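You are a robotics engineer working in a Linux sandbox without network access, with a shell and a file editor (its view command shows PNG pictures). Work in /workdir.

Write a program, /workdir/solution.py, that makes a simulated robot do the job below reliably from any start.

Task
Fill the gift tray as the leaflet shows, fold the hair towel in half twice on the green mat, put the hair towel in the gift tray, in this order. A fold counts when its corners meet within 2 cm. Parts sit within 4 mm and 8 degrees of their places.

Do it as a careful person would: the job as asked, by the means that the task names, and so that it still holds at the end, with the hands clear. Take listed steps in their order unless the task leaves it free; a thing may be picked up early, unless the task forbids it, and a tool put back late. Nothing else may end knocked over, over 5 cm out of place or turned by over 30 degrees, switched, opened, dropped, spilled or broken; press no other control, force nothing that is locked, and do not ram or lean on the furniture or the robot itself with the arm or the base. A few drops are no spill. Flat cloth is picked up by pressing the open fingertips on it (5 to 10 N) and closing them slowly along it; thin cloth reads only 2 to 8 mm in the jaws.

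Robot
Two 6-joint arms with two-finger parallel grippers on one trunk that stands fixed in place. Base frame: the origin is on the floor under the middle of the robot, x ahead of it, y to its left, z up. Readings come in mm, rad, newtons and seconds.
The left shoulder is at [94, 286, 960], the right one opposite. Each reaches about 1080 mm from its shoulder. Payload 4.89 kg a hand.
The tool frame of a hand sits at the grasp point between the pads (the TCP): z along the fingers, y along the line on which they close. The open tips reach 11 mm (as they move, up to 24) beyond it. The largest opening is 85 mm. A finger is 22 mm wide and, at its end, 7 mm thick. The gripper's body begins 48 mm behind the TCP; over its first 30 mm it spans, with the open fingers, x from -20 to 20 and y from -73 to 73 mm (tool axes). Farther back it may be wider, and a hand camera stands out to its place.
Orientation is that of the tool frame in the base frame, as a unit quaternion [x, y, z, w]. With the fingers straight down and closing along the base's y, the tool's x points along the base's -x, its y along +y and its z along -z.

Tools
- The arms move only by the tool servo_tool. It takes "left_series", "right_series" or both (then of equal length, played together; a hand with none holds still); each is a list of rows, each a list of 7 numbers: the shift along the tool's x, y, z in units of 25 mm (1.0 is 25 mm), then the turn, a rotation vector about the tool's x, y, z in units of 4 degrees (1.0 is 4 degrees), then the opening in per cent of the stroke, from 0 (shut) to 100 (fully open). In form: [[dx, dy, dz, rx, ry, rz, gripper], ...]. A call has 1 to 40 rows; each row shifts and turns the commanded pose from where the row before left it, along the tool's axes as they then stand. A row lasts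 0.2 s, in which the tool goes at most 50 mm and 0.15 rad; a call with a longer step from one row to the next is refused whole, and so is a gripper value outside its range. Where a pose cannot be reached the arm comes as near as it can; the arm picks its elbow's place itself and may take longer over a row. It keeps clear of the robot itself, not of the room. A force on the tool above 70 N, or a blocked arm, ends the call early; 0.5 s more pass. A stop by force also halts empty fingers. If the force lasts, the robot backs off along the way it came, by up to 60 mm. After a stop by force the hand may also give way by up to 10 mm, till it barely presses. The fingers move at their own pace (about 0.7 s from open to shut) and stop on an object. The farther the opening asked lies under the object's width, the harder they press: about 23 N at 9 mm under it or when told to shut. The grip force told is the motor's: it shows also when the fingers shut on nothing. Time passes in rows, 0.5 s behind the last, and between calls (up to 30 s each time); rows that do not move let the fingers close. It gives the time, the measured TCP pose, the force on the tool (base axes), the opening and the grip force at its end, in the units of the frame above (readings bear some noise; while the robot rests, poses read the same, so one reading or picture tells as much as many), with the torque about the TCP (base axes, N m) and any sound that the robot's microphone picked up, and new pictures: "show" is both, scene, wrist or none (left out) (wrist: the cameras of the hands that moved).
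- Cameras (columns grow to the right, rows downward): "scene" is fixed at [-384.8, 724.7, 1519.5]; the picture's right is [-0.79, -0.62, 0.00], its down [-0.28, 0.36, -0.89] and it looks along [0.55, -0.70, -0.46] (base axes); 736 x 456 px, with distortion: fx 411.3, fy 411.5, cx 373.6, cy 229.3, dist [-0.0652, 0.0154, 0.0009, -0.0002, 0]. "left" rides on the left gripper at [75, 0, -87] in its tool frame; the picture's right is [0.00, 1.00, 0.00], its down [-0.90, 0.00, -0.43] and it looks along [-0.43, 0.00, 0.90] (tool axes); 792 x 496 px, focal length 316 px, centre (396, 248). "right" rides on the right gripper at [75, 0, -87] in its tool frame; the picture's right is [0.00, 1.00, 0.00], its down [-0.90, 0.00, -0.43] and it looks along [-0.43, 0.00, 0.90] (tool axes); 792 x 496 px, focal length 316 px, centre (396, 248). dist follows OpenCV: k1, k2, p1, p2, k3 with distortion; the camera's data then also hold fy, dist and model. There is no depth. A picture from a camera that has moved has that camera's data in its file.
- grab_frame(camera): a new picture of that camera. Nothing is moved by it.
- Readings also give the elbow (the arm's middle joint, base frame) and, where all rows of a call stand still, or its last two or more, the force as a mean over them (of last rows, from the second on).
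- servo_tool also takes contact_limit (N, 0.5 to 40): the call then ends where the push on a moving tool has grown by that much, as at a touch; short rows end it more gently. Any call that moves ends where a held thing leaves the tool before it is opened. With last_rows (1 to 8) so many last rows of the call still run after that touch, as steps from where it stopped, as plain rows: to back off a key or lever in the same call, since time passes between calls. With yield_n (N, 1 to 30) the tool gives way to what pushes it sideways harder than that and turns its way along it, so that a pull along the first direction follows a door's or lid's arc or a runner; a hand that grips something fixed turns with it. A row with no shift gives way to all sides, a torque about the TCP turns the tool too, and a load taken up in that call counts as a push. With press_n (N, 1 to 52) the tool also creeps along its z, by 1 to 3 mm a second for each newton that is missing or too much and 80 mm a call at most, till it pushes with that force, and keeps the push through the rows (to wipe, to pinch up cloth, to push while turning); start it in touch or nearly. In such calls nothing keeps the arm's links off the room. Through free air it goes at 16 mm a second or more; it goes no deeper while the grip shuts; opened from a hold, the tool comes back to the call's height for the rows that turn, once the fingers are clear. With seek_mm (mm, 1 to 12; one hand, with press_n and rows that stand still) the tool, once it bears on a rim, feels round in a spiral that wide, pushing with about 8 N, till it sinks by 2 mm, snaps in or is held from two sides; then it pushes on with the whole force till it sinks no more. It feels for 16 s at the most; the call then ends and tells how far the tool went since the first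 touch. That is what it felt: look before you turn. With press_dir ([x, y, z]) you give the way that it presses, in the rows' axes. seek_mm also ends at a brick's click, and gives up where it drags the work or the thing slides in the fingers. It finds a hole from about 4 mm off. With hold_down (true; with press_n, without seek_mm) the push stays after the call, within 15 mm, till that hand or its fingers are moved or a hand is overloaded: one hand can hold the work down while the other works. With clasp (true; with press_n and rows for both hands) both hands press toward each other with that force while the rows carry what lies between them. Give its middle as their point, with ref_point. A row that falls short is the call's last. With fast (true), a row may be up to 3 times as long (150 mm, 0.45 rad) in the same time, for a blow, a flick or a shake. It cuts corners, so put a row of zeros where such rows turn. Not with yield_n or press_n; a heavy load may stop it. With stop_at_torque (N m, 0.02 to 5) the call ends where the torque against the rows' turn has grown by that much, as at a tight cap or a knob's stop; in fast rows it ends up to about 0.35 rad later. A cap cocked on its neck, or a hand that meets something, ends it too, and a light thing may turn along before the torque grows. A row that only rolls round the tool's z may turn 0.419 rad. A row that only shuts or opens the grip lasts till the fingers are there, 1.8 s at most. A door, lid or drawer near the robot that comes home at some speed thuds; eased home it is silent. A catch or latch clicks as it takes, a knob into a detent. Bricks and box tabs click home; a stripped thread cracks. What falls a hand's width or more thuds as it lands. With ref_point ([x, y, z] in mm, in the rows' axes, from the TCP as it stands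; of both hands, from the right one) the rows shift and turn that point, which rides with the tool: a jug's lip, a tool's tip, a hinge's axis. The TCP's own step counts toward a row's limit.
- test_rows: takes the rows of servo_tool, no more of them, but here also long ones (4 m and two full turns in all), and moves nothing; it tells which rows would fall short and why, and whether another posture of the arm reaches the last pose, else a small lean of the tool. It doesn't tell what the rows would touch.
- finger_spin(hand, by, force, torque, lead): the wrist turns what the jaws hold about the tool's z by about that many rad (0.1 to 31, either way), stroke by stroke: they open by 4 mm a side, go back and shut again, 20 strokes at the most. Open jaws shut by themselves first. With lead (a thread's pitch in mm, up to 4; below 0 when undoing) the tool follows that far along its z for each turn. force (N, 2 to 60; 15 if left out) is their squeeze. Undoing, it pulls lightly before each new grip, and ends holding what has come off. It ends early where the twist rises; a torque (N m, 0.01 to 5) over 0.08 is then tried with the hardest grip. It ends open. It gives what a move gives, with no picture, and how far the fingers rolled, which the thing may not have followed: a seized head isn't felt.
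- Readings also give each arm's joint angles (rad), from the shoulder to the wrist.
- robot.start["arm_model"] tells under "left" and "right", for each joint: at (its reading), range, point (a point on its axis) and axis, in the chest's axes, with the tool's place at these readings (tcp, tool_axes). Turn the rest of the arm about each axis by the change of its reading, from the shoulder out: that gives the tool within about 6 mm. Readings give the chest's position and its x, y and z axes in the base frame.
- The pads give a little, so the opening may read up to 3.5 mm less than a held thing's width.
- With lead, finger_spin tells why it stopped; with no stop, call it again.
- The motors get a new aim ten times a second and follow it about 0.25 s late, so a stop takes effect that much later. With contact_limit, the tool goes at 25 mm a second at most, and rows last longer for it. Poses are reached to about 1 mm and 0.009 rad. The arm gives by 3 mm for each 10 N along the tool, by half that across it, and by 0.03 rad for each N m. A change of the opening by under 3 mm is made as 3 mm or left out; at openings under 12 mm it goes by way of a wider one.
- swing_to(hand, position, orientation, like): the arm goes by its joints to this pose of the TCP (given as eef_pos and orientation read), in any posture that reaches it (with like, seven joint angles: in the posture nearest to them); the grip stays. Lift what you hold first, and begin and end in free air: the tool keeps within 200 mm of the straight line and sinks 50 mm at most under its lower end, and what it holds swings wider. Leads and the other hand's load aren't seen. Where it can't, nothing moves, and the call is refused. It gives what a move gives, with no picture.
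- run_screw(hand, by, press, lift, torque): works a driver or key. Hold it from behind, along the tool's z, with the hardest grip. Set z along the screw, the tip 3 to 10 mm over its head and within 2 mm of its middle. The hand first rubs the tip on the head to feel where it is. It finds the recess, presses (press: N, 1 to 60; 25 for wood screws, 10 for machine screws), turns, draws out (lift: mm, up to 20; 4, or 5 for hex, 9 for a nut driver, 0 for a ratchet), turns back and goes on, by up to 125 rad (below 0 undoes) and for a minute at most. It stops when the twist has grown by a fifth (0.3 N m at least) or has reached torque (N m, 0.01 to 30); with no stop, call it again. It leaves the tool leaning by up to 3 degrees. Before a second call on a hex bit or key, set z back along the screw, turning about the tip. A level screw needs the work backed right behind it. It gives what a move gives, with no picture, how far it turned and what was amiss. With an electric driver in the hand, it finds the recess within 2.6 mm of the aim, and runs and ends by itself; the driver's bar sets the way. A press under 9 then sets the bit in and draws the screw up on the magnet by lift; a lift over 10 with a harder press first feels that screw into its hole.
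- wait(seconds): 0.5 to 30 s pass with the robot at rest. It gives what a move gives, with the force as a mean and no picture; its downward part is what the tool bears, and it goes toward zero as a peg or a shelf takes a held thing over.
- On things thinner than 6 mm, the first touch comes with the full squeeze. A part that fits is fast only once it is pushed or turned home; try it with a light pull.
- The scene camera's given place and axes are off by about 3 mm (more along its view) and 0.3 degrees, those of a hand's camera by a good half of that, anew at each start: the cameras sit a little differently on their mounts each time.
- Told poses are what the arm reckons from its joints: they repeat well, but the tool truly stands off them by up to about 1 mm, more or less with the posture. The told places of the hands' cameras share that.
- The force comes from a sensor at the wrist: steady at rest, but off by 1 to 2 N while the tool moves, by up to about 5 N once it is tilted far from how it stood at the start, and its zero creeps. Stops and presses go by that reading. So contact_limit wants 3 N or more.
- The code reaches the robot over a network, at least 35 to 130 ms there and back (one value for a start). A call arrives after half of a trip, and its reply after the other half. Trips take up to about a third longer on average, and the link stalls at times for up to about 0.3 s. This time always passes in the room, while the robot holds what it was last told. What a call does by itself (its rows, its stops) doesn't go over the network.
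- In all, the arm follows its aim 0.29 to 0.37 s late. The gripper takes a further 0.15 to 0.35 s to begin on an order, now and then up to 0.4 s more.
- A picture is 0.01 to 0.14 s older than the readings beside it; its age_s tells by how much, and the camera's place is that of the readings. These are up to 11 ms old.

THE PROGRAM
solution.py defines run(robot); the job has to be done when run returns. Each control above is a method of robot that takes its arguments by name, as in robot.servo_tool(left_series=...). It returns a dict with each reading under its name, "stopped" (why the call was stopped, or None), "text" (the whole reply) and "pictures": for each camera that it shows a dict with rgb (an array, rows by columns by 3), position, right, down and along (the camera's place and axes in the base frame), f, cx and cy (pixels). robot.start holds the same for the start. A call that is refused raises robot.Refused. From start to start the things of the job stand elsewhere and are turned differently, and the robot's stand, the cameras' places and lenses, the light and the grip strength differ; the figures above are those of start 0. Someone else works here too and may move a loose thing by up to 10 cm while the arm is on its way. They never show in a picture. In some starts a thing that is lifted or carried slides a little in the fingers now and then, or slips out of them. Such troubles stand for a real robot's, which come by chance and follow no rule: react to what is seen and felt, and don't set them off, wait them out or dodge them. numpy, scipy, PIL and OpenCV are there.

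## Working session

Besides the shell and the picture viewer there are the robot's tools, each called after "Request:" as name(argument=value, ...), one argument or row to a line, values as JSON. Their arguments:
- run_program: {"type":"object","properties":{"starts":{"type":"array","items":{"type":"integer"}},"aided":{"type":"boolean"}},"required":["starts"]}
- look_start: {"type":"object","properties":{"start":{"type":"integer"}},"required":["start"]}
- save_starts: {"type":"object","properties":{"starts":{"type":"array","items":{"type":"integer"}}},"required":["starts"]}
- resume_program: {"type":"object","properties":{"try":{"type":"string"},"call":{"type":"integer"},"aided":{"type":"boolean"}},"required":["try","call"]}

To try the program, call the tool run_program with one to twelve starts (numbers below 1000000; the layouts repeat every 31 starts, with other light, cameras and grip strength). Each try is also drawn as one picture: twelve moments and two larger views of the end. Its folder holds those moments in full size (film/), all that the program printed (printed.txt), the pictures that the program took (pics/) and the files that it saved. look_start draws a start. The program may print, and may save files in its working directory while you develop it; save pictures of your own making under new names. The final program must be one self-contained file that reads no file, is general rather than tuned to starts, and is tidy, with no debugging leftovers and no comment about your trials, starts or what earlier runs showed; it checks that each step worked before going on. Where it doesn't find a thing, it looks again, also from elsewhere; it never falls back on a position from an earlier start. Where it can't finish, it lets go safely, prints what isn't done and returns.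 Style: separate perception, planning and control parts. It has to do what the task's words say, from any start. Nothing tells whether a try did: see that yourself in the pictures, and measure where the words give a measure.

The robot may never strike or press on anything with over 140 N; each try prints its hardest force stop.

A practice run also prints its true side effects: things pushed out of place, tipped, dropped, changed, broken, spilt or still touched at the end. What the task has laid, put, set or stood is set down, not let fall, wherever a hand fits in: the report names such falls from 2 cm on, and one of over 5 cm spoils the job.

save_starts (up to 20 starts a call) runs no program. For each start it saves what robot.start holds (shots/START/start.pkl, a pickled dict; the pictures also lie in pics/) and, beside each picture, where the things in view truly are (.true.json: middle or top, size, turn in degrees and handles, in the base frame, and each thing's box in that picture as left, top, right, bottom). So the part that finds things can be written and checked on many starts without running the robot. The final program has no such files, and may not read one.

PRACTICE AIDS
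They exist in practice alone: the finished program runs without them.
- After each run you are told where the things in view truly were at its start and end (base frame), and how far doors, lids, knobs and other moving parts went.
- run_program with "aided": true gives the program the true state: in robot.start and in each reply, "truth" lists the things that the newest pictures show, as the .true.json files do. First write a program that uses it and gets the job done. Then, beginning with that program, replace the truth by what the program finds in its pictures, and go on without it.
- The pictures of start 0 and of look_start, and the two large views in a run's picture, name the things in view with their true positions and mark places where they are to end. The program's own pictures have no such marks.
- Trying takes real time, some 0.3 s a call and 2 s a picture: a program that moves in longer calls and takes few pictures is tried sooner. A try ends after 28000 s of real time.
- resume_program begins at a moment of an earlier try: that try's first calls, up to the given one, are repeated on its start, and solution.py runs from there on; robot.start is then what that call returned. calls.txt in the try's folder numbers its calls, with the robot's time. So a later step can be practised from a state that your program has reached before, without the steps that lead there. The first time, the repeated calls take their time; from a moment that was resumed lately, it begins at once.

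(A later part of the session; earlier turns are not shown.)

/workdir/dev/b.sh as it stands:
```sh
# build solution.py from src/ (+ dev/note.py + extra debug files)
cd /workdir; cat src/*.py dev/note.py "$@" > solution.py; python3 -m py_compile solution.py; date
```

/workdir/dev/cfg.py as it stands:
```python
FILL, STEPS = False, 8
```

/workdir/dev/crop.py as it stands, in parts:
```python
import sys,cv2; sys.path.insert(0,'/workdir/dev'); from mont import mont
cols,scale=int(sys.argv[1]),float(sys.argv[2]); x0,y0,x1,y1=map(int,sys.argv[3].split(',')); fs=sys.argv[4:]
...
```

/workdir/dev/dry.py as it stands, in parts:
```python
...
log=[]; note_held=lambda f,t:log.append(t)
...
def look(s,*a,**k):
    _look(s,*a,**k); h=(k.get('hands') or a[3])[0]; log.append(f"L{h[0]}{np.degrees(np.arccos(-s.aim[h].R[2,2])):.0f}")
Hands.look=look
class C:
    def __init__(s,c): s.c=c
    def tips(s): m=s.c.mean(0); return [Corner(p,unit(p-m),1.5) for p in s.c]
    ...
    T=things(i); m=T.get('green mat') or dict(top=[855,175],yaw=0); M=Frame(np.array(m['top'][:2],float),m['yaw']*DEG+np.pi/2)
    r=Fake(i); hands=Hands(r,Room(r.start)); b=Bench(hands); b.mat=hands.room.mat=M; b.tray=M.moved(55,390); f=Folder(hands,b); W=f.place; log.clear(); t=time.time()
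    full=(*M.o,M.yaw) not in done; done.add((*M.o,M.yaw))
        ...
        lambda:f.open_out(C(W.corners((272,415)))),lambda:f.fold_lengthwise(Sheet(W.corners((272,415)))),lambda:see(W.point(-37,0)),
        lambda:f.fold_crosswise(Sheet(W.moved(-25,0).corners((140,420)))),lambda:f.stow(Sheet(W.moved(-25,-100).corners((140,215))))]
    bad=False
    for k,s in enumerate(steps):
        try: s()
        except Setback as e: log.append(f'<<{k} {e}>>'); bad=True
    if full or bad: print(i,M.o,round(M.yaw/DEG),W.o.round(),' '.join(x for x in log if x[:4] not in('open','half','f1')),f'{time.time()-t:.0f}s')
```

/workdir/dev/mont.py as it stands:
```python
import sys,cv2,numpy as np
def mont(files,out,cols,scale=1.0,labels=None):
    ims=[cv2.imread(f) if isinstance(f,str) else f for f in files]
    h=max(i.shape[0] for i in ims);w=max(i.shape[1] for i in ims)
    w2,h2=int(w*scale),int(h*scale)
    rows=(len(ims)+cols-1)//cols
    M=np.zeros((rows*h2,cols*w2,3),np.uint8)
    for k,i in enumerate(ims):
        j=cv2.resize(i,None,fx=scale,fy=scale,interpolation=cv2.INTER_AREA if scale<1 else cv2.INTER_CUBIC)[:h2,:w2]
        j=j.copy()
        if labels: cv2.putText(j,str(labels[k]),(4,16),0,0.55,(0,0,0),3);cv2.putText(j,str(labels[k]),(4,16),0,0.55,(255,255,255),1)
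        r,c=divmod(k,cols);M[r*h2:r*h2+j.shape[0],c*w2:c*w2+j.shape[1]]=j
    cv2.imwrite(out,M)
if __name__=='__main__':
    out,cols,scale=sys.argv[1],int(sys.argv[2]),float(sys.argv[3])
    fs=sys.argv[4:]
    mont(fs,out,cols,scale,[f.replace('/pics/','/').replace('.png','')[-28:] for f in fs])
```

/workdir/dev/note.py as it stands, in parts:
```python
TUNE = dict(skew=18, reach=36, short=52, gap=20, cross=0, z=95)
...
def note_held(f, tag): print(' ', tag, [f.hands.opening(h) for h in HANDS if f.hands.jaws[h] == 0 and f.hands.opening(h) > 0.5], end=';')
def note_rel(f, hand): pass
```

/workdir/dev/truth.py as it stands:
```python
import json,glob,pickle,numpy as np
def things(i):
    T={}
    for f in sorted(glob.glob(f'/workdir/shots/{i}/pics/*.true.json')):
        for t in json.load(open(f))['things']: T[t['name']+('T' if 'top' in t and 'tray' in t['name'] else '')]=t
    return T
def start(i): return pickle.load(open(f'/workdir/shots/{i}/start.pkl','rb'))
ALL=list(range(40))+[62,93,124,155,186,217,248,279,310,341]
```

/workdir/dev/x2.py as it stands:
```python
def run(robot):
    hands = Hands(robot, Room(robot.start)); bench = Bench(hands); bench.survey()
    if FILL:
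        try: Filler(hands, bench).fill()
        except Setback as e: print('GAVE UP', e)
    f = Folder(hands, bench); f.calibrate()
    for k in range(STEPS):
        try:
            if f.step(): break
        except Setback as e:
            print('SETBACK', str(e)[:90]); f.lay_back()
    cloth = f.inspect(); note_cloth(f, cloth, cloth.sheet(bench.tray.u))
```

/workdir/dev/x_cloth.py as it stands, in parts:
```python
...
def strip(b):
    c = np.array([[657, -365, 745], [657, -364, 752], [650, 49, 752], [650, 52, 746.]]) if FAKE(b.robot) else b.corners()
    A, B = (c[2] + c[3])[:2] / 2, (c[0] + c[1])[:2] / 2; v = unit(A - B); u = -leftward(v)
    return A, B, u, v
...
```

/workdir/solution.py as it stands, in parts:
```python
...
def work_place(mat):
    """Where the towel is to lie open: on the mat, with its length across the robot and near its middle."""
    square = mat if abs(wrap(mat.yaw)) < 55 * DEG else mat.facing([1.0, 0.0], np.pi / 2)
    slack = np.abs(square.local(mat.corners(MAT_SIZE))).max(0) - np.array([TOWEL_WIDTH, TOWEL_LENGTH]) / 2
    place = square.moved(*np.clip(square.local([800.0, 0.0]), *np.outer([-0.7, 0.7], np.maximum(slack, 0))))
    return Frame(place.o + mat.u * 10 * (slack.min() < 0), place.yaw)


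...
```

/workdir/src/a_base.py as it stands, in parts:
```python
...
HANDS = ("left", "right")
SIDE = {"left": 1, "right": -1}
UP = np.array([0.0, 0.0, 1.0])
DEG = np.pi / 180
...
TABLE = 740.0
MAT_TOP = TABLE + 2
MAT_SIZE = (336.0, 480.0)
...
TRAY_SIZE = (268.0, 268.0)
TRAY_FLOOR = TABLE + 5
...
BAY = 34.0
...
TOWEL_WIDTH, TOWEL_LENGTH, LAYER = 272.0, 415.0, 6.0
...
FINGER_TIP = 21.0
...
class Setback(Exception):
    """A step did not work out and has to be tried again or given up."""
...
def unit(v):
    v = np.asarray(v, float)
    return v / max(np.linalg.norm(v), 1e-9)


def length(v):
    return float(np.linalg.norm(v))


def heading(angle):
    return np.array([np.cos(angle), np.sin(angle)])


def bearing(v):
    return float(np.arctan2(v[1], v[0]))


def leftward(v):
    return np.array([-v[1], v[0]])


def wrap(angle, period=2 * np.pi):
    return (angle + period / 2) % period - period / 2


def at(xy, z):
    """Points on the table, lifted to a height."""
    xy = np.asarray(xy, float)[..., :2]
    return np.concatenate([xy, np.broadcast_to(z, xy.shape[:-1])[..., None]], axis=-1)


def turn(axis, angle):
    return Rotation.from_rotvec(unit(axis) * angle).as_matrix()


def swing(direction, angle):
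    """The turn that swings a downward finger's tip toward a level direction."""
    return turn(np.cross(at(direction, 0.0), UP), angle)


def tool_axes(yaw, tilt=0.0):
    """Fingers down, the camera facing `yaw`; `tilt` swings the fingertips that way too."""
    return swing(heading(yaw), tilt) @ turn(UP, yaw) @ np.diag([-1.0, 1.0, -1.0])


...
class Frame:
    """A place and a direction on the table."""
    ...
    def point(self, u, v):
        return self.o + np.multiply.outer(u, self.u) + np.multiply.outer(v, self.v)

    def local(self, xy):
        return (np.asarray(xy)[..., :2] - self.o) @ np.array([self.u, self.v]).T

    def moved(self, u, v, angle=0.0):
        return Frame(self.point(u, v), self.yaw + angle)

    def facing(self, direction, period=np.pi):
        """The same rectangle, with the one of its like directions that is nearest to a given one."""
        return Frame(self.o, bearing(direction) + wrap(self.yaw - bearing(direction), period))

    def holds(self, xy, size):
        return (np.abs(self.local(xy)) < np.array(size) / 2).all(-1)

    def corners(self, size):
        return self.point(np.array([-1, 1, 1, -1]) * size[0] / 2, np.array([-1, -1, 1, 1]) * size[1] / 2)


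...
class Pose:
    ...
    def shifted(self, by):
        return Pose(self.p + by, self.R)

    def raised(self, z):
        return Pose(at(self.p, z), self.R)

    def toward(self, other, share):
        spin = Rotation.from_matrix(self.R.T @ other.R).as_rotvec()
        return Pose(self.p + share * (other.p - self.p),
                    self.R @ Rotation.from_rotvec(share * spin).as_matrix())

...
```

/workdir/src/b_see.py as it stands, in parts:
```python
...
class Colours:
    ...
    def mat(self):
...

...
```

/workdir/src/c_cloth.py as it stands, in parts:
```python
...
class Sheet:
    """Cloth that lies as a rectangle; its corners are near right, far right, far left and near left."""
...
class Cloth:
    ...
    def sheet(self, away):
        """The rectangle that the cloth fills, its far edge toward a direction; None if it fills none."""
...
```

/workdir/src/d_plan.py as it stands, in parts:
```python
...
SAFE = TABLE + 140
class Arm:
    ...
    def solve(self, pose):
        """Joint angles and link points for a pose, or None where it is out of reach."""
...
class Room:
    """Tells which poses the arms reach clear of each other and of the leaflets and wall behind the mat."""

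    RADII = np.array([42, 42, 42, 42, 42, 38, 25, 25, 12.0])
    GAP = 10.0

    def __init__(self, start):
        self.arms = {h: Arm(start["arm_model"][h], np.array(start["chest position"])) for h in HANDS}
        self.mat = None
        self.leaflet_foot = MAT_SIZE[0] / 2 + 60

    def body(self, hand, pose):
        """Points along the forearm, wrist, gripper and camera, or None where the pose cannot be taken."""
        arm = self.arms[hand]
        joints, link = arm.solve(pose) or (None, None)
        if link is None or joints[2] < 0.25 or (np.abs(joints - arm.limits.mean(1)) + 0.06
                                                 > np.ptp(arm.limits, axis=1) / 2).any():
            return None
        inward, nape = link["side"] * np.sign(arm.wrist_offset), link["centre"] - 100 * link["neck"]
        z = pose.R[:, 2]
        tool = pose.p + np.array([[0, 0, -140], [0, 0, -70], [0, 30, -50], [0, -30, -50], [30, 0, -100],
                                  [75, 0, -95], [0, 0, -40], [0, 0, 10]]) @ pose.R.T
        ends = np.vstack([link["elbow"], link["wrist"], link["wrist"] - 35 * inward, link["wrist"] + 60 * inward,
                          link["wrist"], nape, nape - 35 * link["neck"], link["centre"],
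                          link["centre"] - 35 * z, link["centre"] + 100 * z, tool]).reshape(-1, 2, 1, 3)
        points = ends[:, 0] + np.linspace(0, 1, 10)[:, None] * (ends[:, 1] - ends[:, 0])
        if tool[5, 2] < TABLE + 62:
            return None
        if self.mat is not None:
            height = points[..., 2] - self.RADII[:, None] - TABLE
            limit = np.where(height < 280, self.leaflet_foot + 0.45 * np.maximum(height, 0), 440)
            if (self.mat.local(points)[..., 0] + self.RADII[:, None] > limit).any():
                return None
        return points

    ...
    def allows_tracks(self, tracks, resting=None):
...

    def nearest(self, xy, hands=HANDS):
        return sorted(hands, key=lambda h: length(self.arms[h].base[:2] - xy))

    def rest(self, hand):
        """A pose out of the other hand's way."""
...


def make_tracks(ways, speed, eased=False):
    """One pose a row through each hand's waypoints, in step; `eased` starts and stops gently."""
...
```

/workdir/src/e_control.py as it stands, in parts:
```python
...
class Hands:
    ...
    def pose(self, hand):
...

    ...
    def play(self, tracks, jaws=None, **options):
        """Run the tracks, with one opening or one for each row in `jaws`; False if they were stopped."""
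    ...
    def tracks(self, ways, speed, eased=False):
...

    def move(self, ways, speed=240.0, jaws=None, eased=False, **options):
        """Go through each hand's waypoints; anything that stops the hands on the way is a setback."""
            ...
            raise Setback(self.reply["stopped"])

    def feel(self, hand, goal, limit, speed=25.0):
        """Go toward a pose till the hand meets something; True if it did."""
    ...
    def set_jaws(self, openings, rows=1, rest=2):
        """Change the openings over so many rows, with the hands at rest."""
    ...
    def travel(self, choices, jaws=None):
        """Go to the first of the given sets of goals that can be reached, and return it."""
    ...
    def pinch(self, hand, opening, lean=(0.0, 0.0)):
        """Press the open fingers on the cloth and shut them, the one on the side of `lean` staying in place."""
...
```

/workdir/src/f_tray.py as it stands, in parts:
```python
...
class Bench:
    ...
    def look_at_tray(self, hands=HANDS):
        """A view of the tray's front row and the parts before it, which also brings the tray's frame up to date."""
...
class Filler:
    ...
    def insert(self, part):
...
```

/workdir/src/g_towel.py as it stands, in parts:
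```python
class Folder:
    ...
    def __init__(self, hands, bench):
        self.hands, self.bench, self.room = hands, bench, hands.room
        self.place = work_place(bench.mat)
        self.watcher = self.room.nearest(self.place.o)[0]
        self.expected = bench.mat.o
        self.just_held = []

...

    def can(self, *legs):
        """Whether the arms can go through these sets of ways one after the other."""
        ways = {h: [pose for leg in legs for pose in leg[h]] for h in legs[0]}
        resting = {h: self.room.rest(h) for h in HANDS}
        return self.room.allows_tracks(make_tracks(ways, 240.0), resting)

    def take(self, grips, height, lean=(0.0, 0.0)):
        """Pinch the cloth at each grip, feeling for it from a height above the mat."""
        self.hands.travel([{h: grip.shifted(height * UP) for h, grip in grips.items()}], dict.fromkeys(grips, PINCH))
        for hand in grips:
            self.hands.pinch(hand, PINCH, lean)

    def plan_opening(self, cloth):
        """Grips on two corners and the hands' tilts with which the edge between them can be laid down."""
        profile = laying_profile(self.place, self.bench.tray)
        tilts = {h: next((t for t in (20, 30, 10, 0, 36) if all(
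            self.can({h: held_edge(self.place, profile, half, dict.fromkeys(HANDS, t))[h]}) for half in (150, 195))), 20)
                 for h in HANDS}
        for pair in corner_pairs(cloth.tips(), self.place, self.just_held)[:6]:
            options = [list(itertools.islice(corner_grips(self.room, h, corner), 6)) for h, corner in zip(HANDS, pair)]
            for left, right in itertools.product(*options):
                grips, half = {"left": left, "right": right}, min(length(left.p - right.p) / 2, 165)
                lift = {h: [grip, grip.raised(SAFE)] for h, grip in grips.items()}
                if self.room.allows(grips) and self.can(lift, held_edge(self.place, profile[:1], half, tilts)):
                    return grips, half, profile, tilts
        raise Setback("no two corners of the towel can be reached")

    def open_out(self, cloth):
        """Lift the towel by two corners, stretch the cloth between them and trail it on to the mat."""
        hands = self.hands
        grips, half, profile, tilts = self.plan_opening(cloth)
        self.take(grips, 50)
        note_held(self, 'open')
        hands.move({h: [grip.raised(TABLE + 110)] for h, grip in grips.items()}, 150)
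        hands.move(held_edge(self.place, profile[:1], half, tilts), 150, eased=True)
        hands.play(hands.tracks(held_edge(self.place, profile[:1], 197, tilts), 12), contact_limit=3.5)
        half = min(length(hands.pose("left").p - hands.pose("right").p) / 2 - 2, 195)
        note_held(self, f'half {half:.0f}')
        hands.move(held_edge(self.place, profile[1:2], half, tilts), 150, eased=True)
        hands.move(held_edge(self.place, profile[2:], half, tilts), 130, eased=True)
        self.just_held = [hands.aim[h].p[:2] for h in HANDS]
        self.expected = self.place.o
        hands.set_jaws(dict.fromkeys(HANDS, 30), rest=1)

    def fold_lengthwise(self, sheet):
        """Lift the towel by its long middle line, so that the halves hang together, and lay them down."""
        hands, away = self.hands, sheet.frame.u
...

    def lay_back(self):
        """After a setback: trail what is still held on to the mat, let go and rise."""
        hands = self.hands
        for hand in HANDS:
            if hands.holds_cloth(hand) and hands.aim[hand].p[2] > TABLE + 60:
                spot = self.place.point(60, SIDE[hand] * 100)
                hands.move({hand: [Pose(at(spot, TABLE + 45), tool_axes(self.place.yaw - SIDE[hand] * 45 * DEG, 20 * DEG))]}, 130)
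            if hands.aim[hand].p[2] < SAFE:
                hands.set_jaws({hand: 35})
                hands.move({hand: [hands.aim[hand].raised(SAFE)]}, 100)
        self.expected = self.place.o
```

```bash
cd /workdir && python3 - <<'E'
import sys; sys.path.insert(0,'/workdir/dev'); from sub import sub
sub('dev/dry.py','class C:','''WHY=[]
_al=Room.allows
def why(s,poses):
    for h,p in poses.items():
        if s.body(h,p) is None:
            tag=f"{h[0]}{p.p.round().astype(int).tolist()}"; m,s.mat=s.mat,None; b=s.body(h,p); s.mat=m
            if b is not None:
                H=b[...,2]-s.RADII[:,None]-TABLE; e=m.local(b)[...,0]+s.RADII[:,None]-np.where(H<280,s.leaflet_foot+0.45*np.maximum(H,0),440); return f'{tag} leaflet seg{e.max(1).argmax()} by {e.max():.0f}'
            r=s.arms[h].solve(p)
            return tag+(' reach' if r is None or r[0][2]<.25 else ' cam' if (p.p+p.R@[75,0,-95])[2]<TABLE+62 else f' joint{r[0].round(1)}')
    return 'gap '+str([p.p.round().astype(int).tolist() for p in poses.values()])
def al(s,p):
    ok=_al(s,p)
    if not ok: WHY.append(why(s,p))
    return ok
Room.allows=al
class C:''')
sub('dev/dry.py',"        try: s()\n        except Setback as e: log.append(f'<<{k} {e}>>'); bad=True","        WHY.clear()\n        try: s()\n        except Setback as e: log.append(f'\\n   <<{k} {str(e)[:14]}: {WHY[0]} .. {WHY[-1]}>>'); bad=True; hands.aim={h:hands.room.rest(h) for h in HANDS}")
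sub('dev/dry.py','np.arccos(-s.aim[h].R[2,2])','np.arccos(min(1,-s.aim[h].R[2,2]))')
E
python3 dev/dry.py 3 7 17 20 28; python3 - <<'E'
import sys; sys.path.insert(0,'/workdir/dev'); from truth import *
for i in (3,17,18,24,20,34): print(i,things(i).get('gift leaflet'))
E
rm -f view/a.png; python3 dev/mont.py view/a.png 2 0.9 shots/17/pics/000_scene.png shots/3/pics/000_scene.png
```

```text
3 [855. 175.] 90 [800. 185.] Ll0 Ll0 Ll12 
   <<2 the arms canno: l[480, 460, 1080] leaflet seg1 by 1 .. l[740, 375, 1085] leaflet seg1 by 2>> Ll23 
   <<4 no way to get : l[480, 460, 1080] leaflet seg1 by 1 .. l[832, 26, 1152] reach>> Ll34 
   <<6 no way to get : l[480, 460, 1080] leaflet seg1 by 1 .. l[1155, 107, 1105] reach>> 
   <<7 the open towel: l[480, 460, 1080] leaflet seg1 by 1 .. l[802, 374, 800] leaflet seg1 by 113>> Ll46 
   <<9 the folded tow: l[480, 460, 1080] leaflet seg1 by 1 .. r[811, 359, 844] reach>> 
   <<10 the towel cann: l[480, 460, 1080] leaflet seg1 by 1 .. r[775, 212, 832] reach>> 1s
7 [ 775. -105.] 0 [797. -82.] Lr0 Lr0 Lr12 Lr12 Lr12 Lr12 
   <<9 no way to get : r[808, 92, 880] reach .. r[808, 92, 880] reach>> 
   <<10 the arms canno: l[531, -210, 329] cam .. l[531, -210, 329] cam>> 1s
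17 [855.  75.] 90 [800.  85.] 
   <<0 no way to get : l[480, 460, 1080] leaflet seg1 by 101 .. l[661, 346, 1000] leaflet seg1 by 31>> Ll12 
   <<2 no way to get : l[480, 460, 1080] leaflet seg1 by 101 .. l[1021, 193, 956] reach>> Ll17 
   <<4 no way to get : l[480, 460, 1080] leaflet seg1 by 101 .. l[1226, 489, 880] reach>> Ll12 
   <<6 no way to get : l[480, 460, 1080] leaflet seg1 by 101 .. l[921, 623, 747] leaflet seg1 by 395>> 
   <<7 the open towel: l[480, 460, 1080] leaflet seg1 by 101 .. l[802, 274, 800] leaflet seg1 by 132>> Ll12 
   <<9 the folded tow: l[480, 460, 1080] leaflet seg1 by 101 .. r[811, 259, 844] reach>> 
   <<10 the towel cann: l[480, 460, 1080] leaflet seg1 by 101 .. r[775, 112, 832] reach>> 4s
20 [ 799. -269.] 45 [ 799. -237.] Lr0 Lr0 Lr12 
   <<2 the arms canno: r[986, -262, 775] reach .. r[892, -415, 1085] reach>> Lr20 
   <<4 the arms canno: r[986, -262, 775] reach .. l[1010, -675, 889] reach>> Lr27 
   <<6 no way to get : r[986, -262, 775] reach .. r[929, 97, 945] reach>> 
   <<7 no way to get : r[934, -370, 880] reach .. r[934, -370, 880] reach>> Lr38 
   <<9 no way to get : r[860, -282, 894] reach .. r[612, 276, 808] leaflet seg8 by 21>> 
   <<10 the arms canno: l[1504, -1238, 804] reach .. l[1504, -1238, 804] reach>> 1s
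28 [825.  95.] 0 [803.  72.] Ll0 Ll0 Ll12 Ll12 Ll12 Ll12 
   <<9 the folded tow: l[814, 37, 905] reach .. r[814, 246, 844] reach>> 
   <<10 the arms canno: l[1097, 336, 698] cam .. l[1097, 336, 698] cam>> 1s
3 {'name': 'gift leaflet', 'centre': [732.0, 515.0, 873.0], 'size': [420.0, 193.0, 265.0], 'yaw': 11.0, 'tilt': 0, 'foot_top_z': [740.0, 1005.0], 'box': [100, 146, 209, 223]}
17 {'name': 'gift leaflet', 'centre': [760.0, 409.0, 873.0], 'size': [420.0, 193.0, 265.0], 'yaw': -4.0, 'tilt': 0, 'foot_top_z': [740.0, 1005.0], 'box': [154, 162, 265, 241]}
18 {'name': 'gift leaflet', 'centre': [796.0, 433.0, 873.0], 'size': [420.0, 193.0, 265.0], 'yaw': -10.0, 'tilt': 0, 'foot_top_z': [740.0, 1005.0], 'box': [175, 189, 286, 315]}
24 {'name': 'gift leaflet', 'centre': [675.0, 425.0, 873.0], 'size': [420.0, 193.0, 265.0], 'yaw': 5.0, 'tilt': 0, 'foot_top_z': [740.0, 1005.0], 'box': [110, 137, 209, 279]}
20 {'name': 'gift leaflet', 'centre': [944.0, 92.0, 873.0], 'size': [420.0, 193.0, 265.0], 'yaw': -49.0, 'tilt': 0, 'foot_top_z': [740.0, 1005.0], 'box': [99, 197, 230, 318]}
34 {'name': 'gift leaflet', 'centre': [732.0, 515.0, 873.0], 'size': [420.0, 193.0, 265.0], 'yaw': 11.0, 'tilt': 0, 'foot_top_z': [740.0, 1005.0], 'box': [106, 151, 229, 278]}
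```

View /workdir/view/a.png

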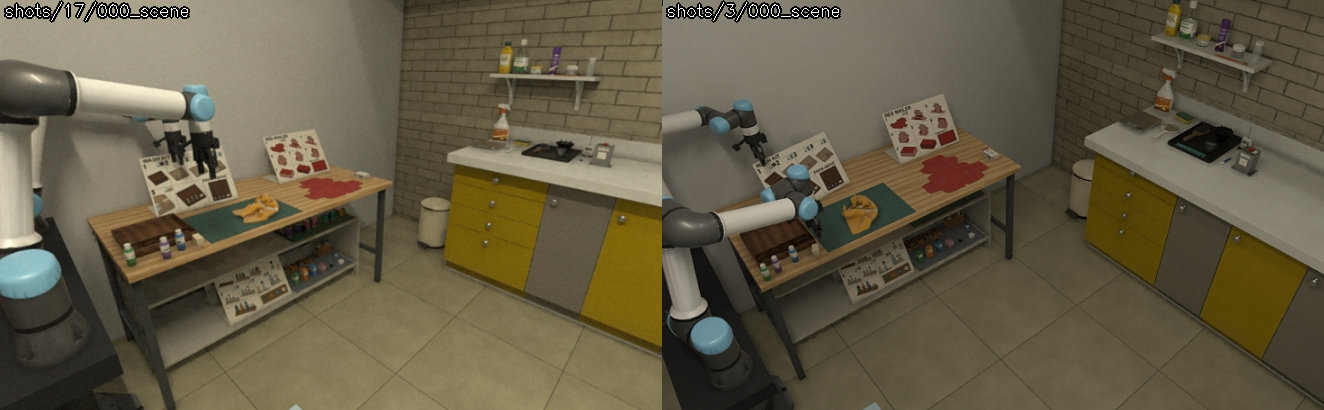

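```bash
cd /workdir && rm -f view/a.png; cat > dev/t_wall.py <<'E'
import sys; sys.path.insert(0,'dev')
exec(open('src/a_base.py').read())
from truth import *; from mont import mont
ims=[]
for i in (17,24,18,3):
    P=start(i)['pictures']['scene']; T=things(i); m=T.get('green mat') or dict(top=[855,175],yaw=0); M=Frame(np.array(m['top'][:2],float),m['yaw']*DEG+np.pi/2)
    A=np.array([P[k] for k in('right','down','along')]); K=np.array([[P['f'],0,P['cx']],[0,P.get('fy',P['f']),P['cy']],[0,0,1]])
    im=cv2.resize(P['rgb'][...,::-1],None,fx=2,fy=2)
    def pr(p): return (cv2.projectPoints((np.array(p,float)-P['position'])@A.T,np.zeros(3),np.zeros(3),K,np.array(P.get('dist',[0]*5),float))[0][:,0]*2).astype(np.int32)
    for u,c in ((450,(0,0,255)),(550,(0,255,0)),(650,(255,0,0))): cv2.polylines(im,[pr(at(M.point(u,np.linspace(-1800,400,12)),0.))],False,c,1)
    L=T['gift leaflet']; F=Frame(np.array(L['centre'][:2]),L['yaw']*DEG+np.pi/2)
    cv2.polylines(im,[pr([at(F.point(-96,-210),740.),at(F.point(-96,210),740.),at(F.point(96,210),1005.),at(F.point(96,-210),1005.)])],True,(0,0,255),1)
    cv2.polylines(im,[pr([at(F.point(40,210),1005.),at(F.point(40,-210),1005.)])],True,(0,255,0),1)
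    ims.append(im[230:650,130:930])
mont(ims,'view/a.png',2,1.0)
E
python3 dev/t_wall.py
```

```text
(no output)
```

View /workdir/view/a.png

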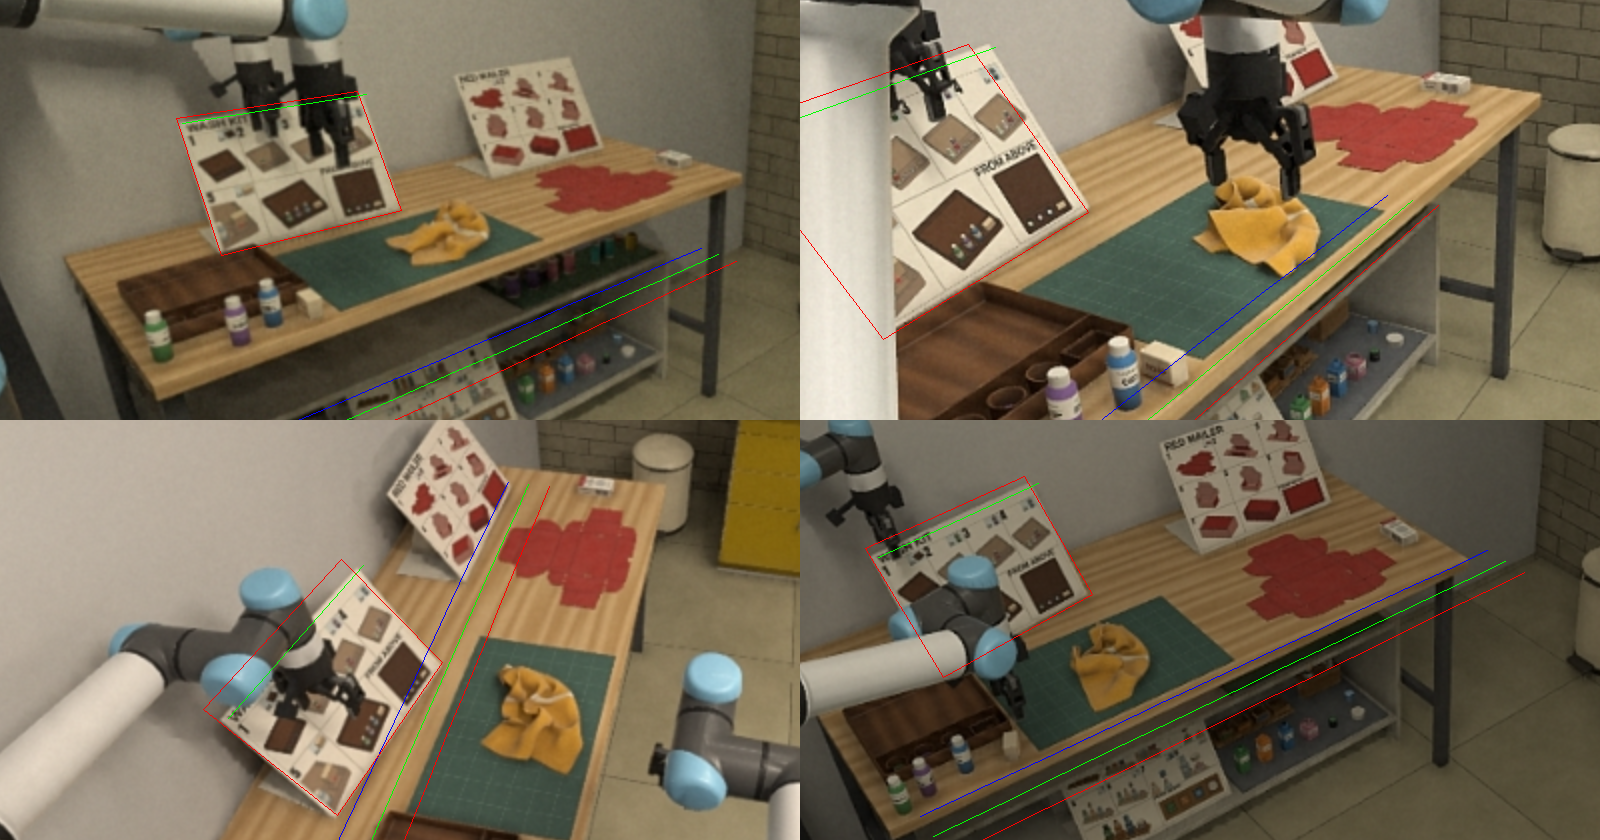

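```bash
cd /workdir && python3 - <<'E'
import sys; sys.path.insert(0,'/workdir/dev'); from sub import sub
D='d_plan.py'
sub(D,'''            height = points[..., 2] - self.RADII[:, None] - TABLE
            limit = np.where(height < 280, self.leaflet_foot + 0.45 * np.maximum(height, 0), 440)
            if (self.mat.local(points)[..., 0] + self.RADII[:, None] > limit).any():
                return None
''','''            back, height = self.mat.local(points)[..., 0], points[..., 2] - TABLE
            to_leaflet = np.maximum(0.87 * (self.LEAFLET_FOOT - back) + 0.49 * height, height - self.LEAFLET_HEIGHT)
            if (np.minimum(to_leaflet, self.WALL - back) < self.RADII[:, None]).any():
                return None
''')
sub(D,"    GAP = 10.0\n","    GAP = 10.0\n    LEAFLET_FOOT, LEAFLET_HEIGHT, WALL = 226.0, 275.0, 510.0\n")
sub(D,"        self.leaflet_foot = MAT_SIZE[0] / 2 + 60\n","")
sub(D,'''    def nearest(self''','''    def allows_legs(self, *legs):
        """Whether hands can go through these sets of waypoints one after the other, with any other hand at rest."""
        ways = {h: [pose for leg in legs for pose in leg[h]] for h in legs[0]}
        resting = {h: self.rest(h) for h in HANDS if h not in ways}
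        return self.allows_tracks(ways) and self.allows_tracks(make_tracks(ways, 240.0), resting)

    def nearest(self''')
sub('dev/dry.py',"H=b[...,2]-s.RADII[:,None]-TABLE; e=m.local(b)[...,0]+s.RADII[:,None]-np.where(H<280,s.leaflet_foot+0.45*np.maximum(H,0),440)","H=b[...,2]-TABLE; U=m.local(b)[...,0]; e=s.RADII[:,None]-np.minimum(np.maximum(.87*(226-U)+.49*H,H-275),510-U)")
sub('dev/dry.py',"{WHY[0]} .. {WHY[-1]}>>'); bad=True; hands.aim={h:hands.room.rest(h) for h in HANDS}","{[w for w in WHY if '[480' not in w][:1]} .. {WHY[-1:]}>>'); bad=True")
sub('dev/dry.py',"f.fold_crosswise(Sheet(W.moved(-25,0)","f.fold_crosswise(Sheet(W.moved(-32,0)")
E
cat > src/d_plan2.py <<'E'
PINCH = 47.0


def finger_depth(axes, opening):
    """How far the lowest corner of the fingertips is under the grasp point."""
    return float(np.abs(axes[2]) @ [11, opening / 2 + 7, FINGER_TIP])


def descents(grips):
    return {h: [grip.raised(SAFE), grip] for h, grip in grips.items()}


class Laying:
    """How a hanging towel, held by two corners, is trailed on to a place away from the robot."""

    def __init__(self, room, place, tray):
        self.place = place
        over_tray = tray.holds(place.point(-228, np.linspace(-200, 200, 9)), np.array(TRAY_SIZE) + 20).any()
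        self.profile = [(-60, 345), (-175 if over_tray else -228, 290), (-148, 263), (-88, 225), (97, 50), (115, 35)]
        self.axes = {}
        for hand in HANDS:
            yaw = place.yaw - SIDE[hand] * 45 * DEG
            leans = itertools.product((20, 30, 40), (0, 45, 90, 135, -45))
            for lean, aside in leans:
                self.axes[hand] = swing(heading(yaw + SIDE[hand] * aside * DEG), lean * DEG) @ tool_axes(yaw)
                if all(room.allows_legs({hand: self.way(hand, half)}) for half in (150, 197)):
                    break
            else:
                raise Setback("the towel cannot be laid down there")

    def way(self, hand, half):
        return [Pose(at(self.place.point(u, SIDE[hand] * half), TABLE + height), self.axes[hand])
                for u, height in self.profile]

    def hanging(self, half):
        return {h: self.way(h, half)[:1] for h in HANDS}

    def drawing_back(self, half):
        return {h: self.way(h, half)[1:2] for h in HANDS}

    def trailing(self, half):
        return {h: self.way(h, half)[2:] for h in HANDS}


def corner_pairs(tips, place, just_held):
    """Pairs of the outline's tips for the left and right hand, those likeliest to span a long edge first."""
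    def doubt(pair):
        left, right = pair
        blunt = sum(max(corner.angle / DEG - 105, 0) for corner in pair)
        again = all(any(length(corner.tip - xy) < 65 for xy in just_held) for corner in pair)
        turned_over = leftward(right.tip - left.tip) @ (left.outward + right.outward) < 0
        return abs(length(left.tip - right.tip) - TOWEL_LENGTH) + 2.5 * blunt + 200 * again + 20 * turned_over

    pairs = itertools.combinations(sorted(tips, key=lambda corner: -place.local(corner.tip)[1]), 2)
    return sorted(((left, right) for left, right in pairs if length(left.tip - right.tip) > 150), key=doubt)


def corner_grips(room, hand, corner):
    """Reachable poses for pinching a corner, the best first: upright and shutting along its middle line."""
    spot, yaw = corner.tip - 30 * corner.outward, bearing(corner.outward) - SIDE[hand] * np.pi / 2
    turns = itertools.product(range(-160, 181, 20), (0, 15, -15, 28, -28, 40, -40, -48))
    for twist, tilt in sorted(turns, key=lambda t: abs(t[0]) + 1.5 * abs(t[1])):
        axes = tool_axes(yaw + twist * DEG, tilt * DEG)
        grip = Pose(at(spot, MAT_TOP + finger_depth(axes, PINCH)), axes)
        if room.allows_tracks(descents({hand: grip})):
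            yield grip


def plan_opening(room, laying, pairs):
    """Grips on the first pair of corners that can be lifted, and half the distance at which to hold them."""
    for pair in pairs[:6]:
        options = [list(itertools.islice(corner_grips(room, h, corner), 6)) for h, corner in zip(HANDS, pair)]
        for left, right in itertools.product(*options):
            grips, half = {"left": left, "right": right}, min(length(left.p - right.p) / 2, 165)
            if room.allows_legs({h: [grip, grip.raised(SAFE)] for h, grip in grips.items()}, laying.hanging(half)):
                return grips, half
    raise Setback("no two corners of the towel can be reached")


def plan_lengthwise_fold(room, sheet):
    """For each hand: a grip at the middle of a short edge, and ways that lift it and lay it down toward the robot."""
    frame, grips, lifts, lays = sheet.frame, {}, {}, {}
    path = [(0, 30, 0, 1), (0, 120, 14, 0.45), (70, 172, 25, 0),
            (20, 145, 30, 0), (-20, 110, 38, 0), (-85, 45, 48, 0), (-105, 26.5, 50, 0)]
    for hand, end in zip(HANDS, (sheet.corners[2:], sheet.corners[:2])):
        spot = end.mean(0) - SIDE[hand] * 18 * frame.v + 2 * frame.u
        for tilt in (8, 0, -8, 16, -16, 24, -24):
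            axes = tool_axes(frame.yaw - SIDE[hand] * np.pi / 2, tilt * DEG)
            way = [Pose(at(spot + u * frame.u, TABLE + height),
                        swing(frame.u, roll * DEG) @ turn(UP, skew * TUNE['skew'] * DEG) @ axes)
                   for u, height, roll, skew in path]
            if room.allows_legs(descents({hand: way[0]}), {hand: way}):
                grips[hand], lifts[hand], lays[hand] = way[0], way[1:3], way[3:]
                break
    if len(grips) < 2:
        raise Setback("the open towel is out of reach")
    return grips, lifts, lays


def plan_crosswise_fold(room, strip):
    """A hand, its grip near the strip's left end, the arc that carries it to the right end, and its way out."""
    left, right = strip.corners[2], strip.corners[1]
    frame = Frame(left, bearing(left - right) - np.pi / 2)
    for tilt, hand, back in itertools.product((0, 12, 24, 34), room.nearest(strip.frame.o), (0, 1)):
        axes = tool_axes(frame.yaw + back * np.pi, (-1) ** back * tilt * DEG)
        grip = Pose(at(frame.point(-34, -TUNE['reach']), TABLE + 32), axes)
        end = Pose(at(right - 34 * frame.u + TUNE['short'] * frame.v, TABLE + 44), swing(frame.v, 45 * DEG) @ axes)
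        arc = [grip.toward(end, (1 - np.cos(a)) / 2).shifted(130 * np.sin(a) * UP) for a in np.linspace(0, np.pi, 13)[1:]]
        out = [end.shifted(at(-40 * frame.v, rise)) for rise in (14, 50)] + [Pose(at(end.p, SAFE), axes)]
        if room.allows_legs(descents({hand: grip}), {hand: arc + out}):
            return hand, grip, arc, out
    raise Setback("the folded towel is out of reach")


def spatula(yaw, roll, tilt=0.0):
    """Fingers that shut along a heading and point back along it by `roll`, so that one lies under the other."""
    return swing(heading(yaw), -roll * DEG) @ tool_axes(yaw - np.pi / 2, tilt * DEG)


def towing(spine, tray, tilt):
    """Ways that tow the folded towel by its spine: up to the tray's side, over its wall, and down in the bay."""
    gate = tray.point(BAY, -185)
    bend = abs(wrap(tray.yaw - spine.yaw))
    handles = [spine.o, spine.point(0, 20 + 70 * bend), gate - 90 * tray.v + (15 + 30 * bend) * tray.u, gate]
    approach, tail, cross, z = [], spine.point(0, -120), TUNE['cross'], TUNE['z']
    for share in np.linspace(0, 1, 11)[1:]:
        head = np.array([(1 - share) ** 3, 3 * share * (1 - share) ** 2, 3 * share ** 2 * (1 - share), share ** 3]) @ handles
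        tail = head - 120 * unit(head - tail)
        rise = max(0.0, 2 * share - 1)
        approach.append(Pose(at(head, TABLE + 50 + (z - 50) * rise),
                             spatula(bearing(head - tail), 45 + (cross - 45) * rise, tilt * share)))
    along = tray.yaw + np.pi / 2
    over = [Pose(at(tray.point(BAY, v), TABLE + z), spatula(along, cross, tilt)) for v in (-100, 100)]
    return approach, over, [Pose(at(tray.point(BAY, 88), TRAY_FLOOR + 38), spatula(along, 35))]


def plan_stowing(room, packet, tray):
    """A hand, its pose just before the folded towel's spine, and the ways that tow it into the bay."""
    spine = Frame(packet.corners[2:].mean(0), packet.frame.yaw)
    ready = Pose(at(spine.point(0, TUNE['gap']), MAT_TOP + 42), spatula(spine.yaw + np.pi / 2, 45))
    for tilt, hand in itertools.product((0, 10, 20), HANDS):
        ways = towing(spine, tray, tilt)
        if room.allows_legs(descents({hand: ready}), *({hand: way} for way in ways)):
            return hand, ready, ways
    raise Setback("the towel cannot be taken to the tray")


def plan_laying(room, mat, tray):
    """The place on the mat, across the robot, where the open towel leaves all later steps within reach."""
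    square = mat if abs(wrap(mat.yaw)) < 55 * DEG else mat.facing([1.0, 0.0], np.pi / 2)
    size = np.array([TOWEL_WIDTH, TOWEL_LENGTH])
    slack = np.maximum(np.abs(square.local(mat.corners(MAT_SIZE))).max(0) - size / 2, 0)
    square = Frame(square.o + 10 * mat.u * (slack.min() == 0), square.yaw)
    places = [square.moved(*(slack * shares)) for shares in itertools.product(np.linspace(-1, 1, 9), (-0.8, 0, 0.8))]
    for place in sorted(places, key=lambda p: length(p.o - [795.0, 0.0])):
        try:
            laying = Laying(room, place, tray)
            plan_lengthwise_fold(room, Sheet(place.moved(8, 0).corners(size)))
            plan_crosswise_fold(room, Sheet(place.moved(-20, 0).corners(size * [0.52, 1.03])))
            plan_stowing(room, Sheet(place.moved(-20, -104).corners(size * 0.52)), tray)
            return laying
        except Setback:
            continue
    raise Setback("no place on the mat is within reach for folding")


E
python3 - <<'E'
s=open('/workdir/src/g_towel.py').read()
a=s.index('    def can(self'); b=s.index('    def lay_back')
s=s[:a]+'''    def take(self, grips, height, lean=(0.0, 0.0)):
        """Pinch the cloth at each grip, feeling for it from a height above the mat."""
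        self.hands.travel([{h: grip.shifted(height * UP) for h, grip in grips.items()}], dict.fromkeys(grips, PINCH))
        for hand in grips:
            self.hands.pinch(hand, PINCH, lean)

    def open_out(self, cloth):
        """Lift the towel by two corners, stretch the cloth between them and trail it on to the mat."""
        hands, laying = self.hands, self.laying
        grips, half = plan_opening(self.room, laying, corner_pairs(cloth.tips(), self.place, self.just_held))
        self.take(grips, 50)
        note_held(self, 'open')
        hands.move({h: [grip.raised(SAFE)] for h, grip in grips.items()}, 150)
        hands.move(laying.hanging(half), 150, eased=True)
        hands.play(hands.tracks(laying.hanging(197), 12), contact_limit=3.5)
        half = min(length(hands.pose("left").p - hands.pose("right").p) / 2 - 2, 195)
        note_held(self, f'half {half:.0f}')
        hands.move(laying.drawing_back(half), 150, eased=True)
        hands.move(laying.trailing(half), 130, eased=True)
        self.just_held = [hands.aim[h].p[:2] for h in HANDS]
        self.expected = self.place.o
        hands.set_jaws(dict.fromkeys(HANDS, 30), rest=1)
        hands.move({h: [hands.aim[h].shifted(at(-20 * self.place.u, 90))] for h in HANDS}, 150)

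    def fold_lengthwise(self, sheet):
        """Lift the towel by its long middle line, so that the halves hang together, and lay them down."""
        hands, away = self.hands, sheet.frame.u
        grips, lifts, lays = plan_lengthwise_fold(self.room, sheet)
        self.take(grips, 12)
        note_held(self, 'f1')
        hands.move(lifts, 120, eased=True)
        hands.move(lays, 120, eased=True)
        hands.set_jaws(dict.fromkeys(HANDS, 16), rest=1)
        hands.move({h: [hands.aim[h].shifted(at(-35 * away, 12)), hands.aim[h].shifted(at(-45 * away, 80))]
                    for h in HANDS}, 100)
        self.expected = sheet.frame.point(-37, 0)

    def fold_crosswise(self, strip):
        """Carry the left end of the strip over to the right one and let its flap fall forward."""
        hands = self.hands
        hand, grip, arc, out = plan_crosswise_fold(self.room, strip)
        self.take({hand: grip}, 14, -strip.frame.v)
        note_held(self, f'f2 {hand[0]}{np.degrees(np.arccos(min(1, -grip.R[2, 2]))):.0f}')
        hands.move({hand: arc}, 130, eased=True)
        hands.play({hand: [arc[-1].shifted(rise * UP) for rise in (0, 3, 6, 6)]}, {hand: [20, 30, 30, 30]})
        hands.move({hand: out}, 100)
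        self.expected = strip.frame.point(0, -TOWEL_LENGTH / 4)

    def stow(self, packet):
        """Take the folded towel by its spine and tow it over the tray's wall into the bay."""
        hands, opening, onward = self.hands, 42.0, packet.frame.v
        self.bench.look_at_tray()
        hand, ready, ways = plan_stowing(self.room, packet, self.bench.tray)
        hands.travel([{hand: ready}], {hand: opening})
        hands.feel(hand, ready.shifted(-16 * UP), 3, 20)
        hands.move({hand: [hands.aim[hand].shifted(at(-28 * onward, 1))]}, 60)
        jaws = np.r_[np.linspace(opening, 0, 7)[1:], 0, 0, 0]
        shut = opening - np.maximum(np.r_[opening, jaws[:-1]], 12)
        hands.play({hand: [hands.aim[hand].shifted(at(-0.354 * gone * onward, -0.27 * gone)) for gone in shut]}, {hand: jaws})
        note_held(self, f'spine {hand[0]}')
        if hands.opening(hand) < 4:
            raise Setback("the fingers did not get hold of the folded towel")
        for way, speed in zip(ways, (100, 100, 60)):
            hands.move({hand: way}, speed, eased=True)
            note_rel(self, hand)
        end, along = hands.aim[hand], self.bench.tray.v
        hands.play({hand: [end.shifted(rise * UP) for rise in (0, 2, 4, 4)]}, {hand: [20, 24, 24, 24]})
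        hands.move({hand: [end.shifted(at(15 * along, 30)), end.shifted(at(25 * along, 94))]}, 100)
        self.expected = self.bench.tray.point(BAY, 0)

'''+s[b:]
s=s.replace("        self.place = work_place(bench.mat)\n","        self.laying = plan_laying(self.room, bench.mat, bench.tray)\n        self.place = self.laying.place\n")
open('/workdir/src/g_towel.py','w').write(s)
E
sed -i 's/f=Folder(hands,b); W=f.place; log.clear(); t=time.time()/t=time.time(); WHY.clear()\n    try: f=Folder(hands,b)\n    except Setback as e: print(i,e,[w for w in WHY if "[480" not in w][-14:]); continue\n    W=f.place; log.clear()/' dev/dry.py
bash dev/b.sh dev/cfg.py dev/x2.py;  python3 dev/dry.py
```

```text
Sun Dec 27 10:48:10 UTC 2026
0 [ 775. -155.] 0 [ 791. -129.] Lr0 Lr0 Lr12 Lr12 Lr12 Lr12 f2 r0 spine l 1s
1 [ 825. -205.] 0 [ 793. -179.] Lr0 Lr0 Lr12 Lr12 Lr12 Lr12 f2 r0 
   <<10 the towel cann: ['l[847, -112, 790] reach'] .. ['r[824, -128, 790] reach']>> 1s
3 no place on the mat is within reach for folding ['l[1056, 335, 790] reach', 'l[1056, 335, 790] reach', 'l[899, 335, 1085] reach', 'l[899, 335, 1085] reach', 'l[1056, 335, 790] leaflet seg1 by 81', 'l[1056, 335, 790] leaflet seg1 by 24', 'l[1056, 335, 790] reach', 'l[899, 335, 1085] reach', 'l[1056, 335, 790] reach', 'l[1056, 335, 790] leaflet seg1 by 117', 'l[1056, 335, 790] leaflet seg1 by 44', 'l[1074, 335, 775] reach', 'l[899, 335, 1085] reach', 'l[1056, 335, 790] reach']
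4 [ 825. -105.] 0 [793. -79.] Lr0 Lr0 Lr12 Lr12 Lr12 Lr12 f2 r0 spine l 1s
5 [825.  -5.] 0 [793.  -5.] Lr0 Lr0 Lr12 Lr12 Lr12 Lr12 f2 r12 spine l 1s
7 [ 775. -105.] 0 [791. -79.] Lr0 Lr0 Lr12 Lr12 Lr12 Lr12 f2 r0 spine l 1s
8 [775.  -5.] 0 [791.  -5.] Lr0 Lr0 Lr12 Lr12 Lr12 Lr12 f2 r12 spine l 1s
9 [775. -55.] 0 [791. -29.] Lr0 Lr0 Lr12 Lr12 Lr12 Lr12 f2 r12 spine l 1s
12 [825. -55.] 0 [793. -29.] Lr0 Lr0 Lr12 Lr12 Lr12 Lr12 f2 r12 spine l 1s
14 [775.  45.] 0 [791.  19.] Ll0 Ll0 Ll12 Ll12 Ll12 Ll12 f2 r24 spine l 1s
17 no place on the mat is within reach for folding ['l[1056, 235, 790] reach', 'l[1056, 235, 790] reach', 'l[899, 235, 1085] reach', 'l[899, 235, 1085] reach', 'l[1056, 235, 790] reach', 'l[1056, 235, 790] leaflet seg1 by 33', 'l[1056, 235, 790] reach', 'l[899, 235, 1085] reach', 'l[1056, 235, 790] reach', 'l[1056, 235, 790] leaflet seg1 by 130', 'l[1056, 235, 790] leaflet seg1 by 52', 'l[1056, 235, 790] reach', 'l[899, 235, 1085] reach', 'l[899, 235, 1085] leaflet seg1 by 3']
18 no place on the mat is within reach for folding ['l[1056, 235, 790] reach', 'l[1056, 235, 790] reach', 'l[899, 235, 1085] reach', 'l[899, 235, 1085] reach', 'l[1056, 235, 790] reach', 'l[1056, 235, 790] leaflet seg1 by 33', 'l[1056, 235, 790] reach', 'l[899, 235, 1085] reach', 'l[1056, 235, 790] reach', 'l[1056, 235, 790] leaflet seg1 by 130', 'l[1056, 235, 790] leaflet seg1 by 52', 'l[1056, 235, 790] reach', 'l[899, 235, 1085] reach', 'l[899, 235, 1085] leaflet seg1 by 3']
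20 [ 799. -269.] 45 [ 798. -234.] Lr0 Lr0 Lr12 Lr12 Lr12 Lr12 
   <<9 the arms canno: ['r[853, -284, 894] reach'] .. ['r[677, -108, 765] cam']>> spine l 1s
24 no place on the mat is within reach for folding ['l[1056, 235, 790] reach', 'l[1056, 235, 790] reach', 'l[899, 235, 1085] reach', 'l[899, 235, 1085] reach', 'l[1056, 235, 790] reach', 'l[1056, 235, 790] leaflet seg1 by 33', 'l[1056, 235, 790] reach', 'l[899, 235, 1085] reach', 'l[1056, 235, 790] reach', 'l[1056, 235, 790] leaflet seg1 by 130', 'l[1056, 235, 790] leaflet seg1 by 51', 'l[1056, 235, 790] reach', 'l[899, 235, 1085] reach', 'l[899, 235, 1085] leaflet seg1 by 3']
28 [825.  95.] 0 [793.  95.] Ll0 Ll0 Ll12 Ll12 Ll12 Ll12 
   <<9 the arms canno: ['l[797, 20, 894] reach'] .. ['l[797, 269, 765] cam']>> spine l 
   <<10 the arms canno: ['l[914, 593, 845] reach'] .. ['l[914, 593, 845] reach']>> 2s
```

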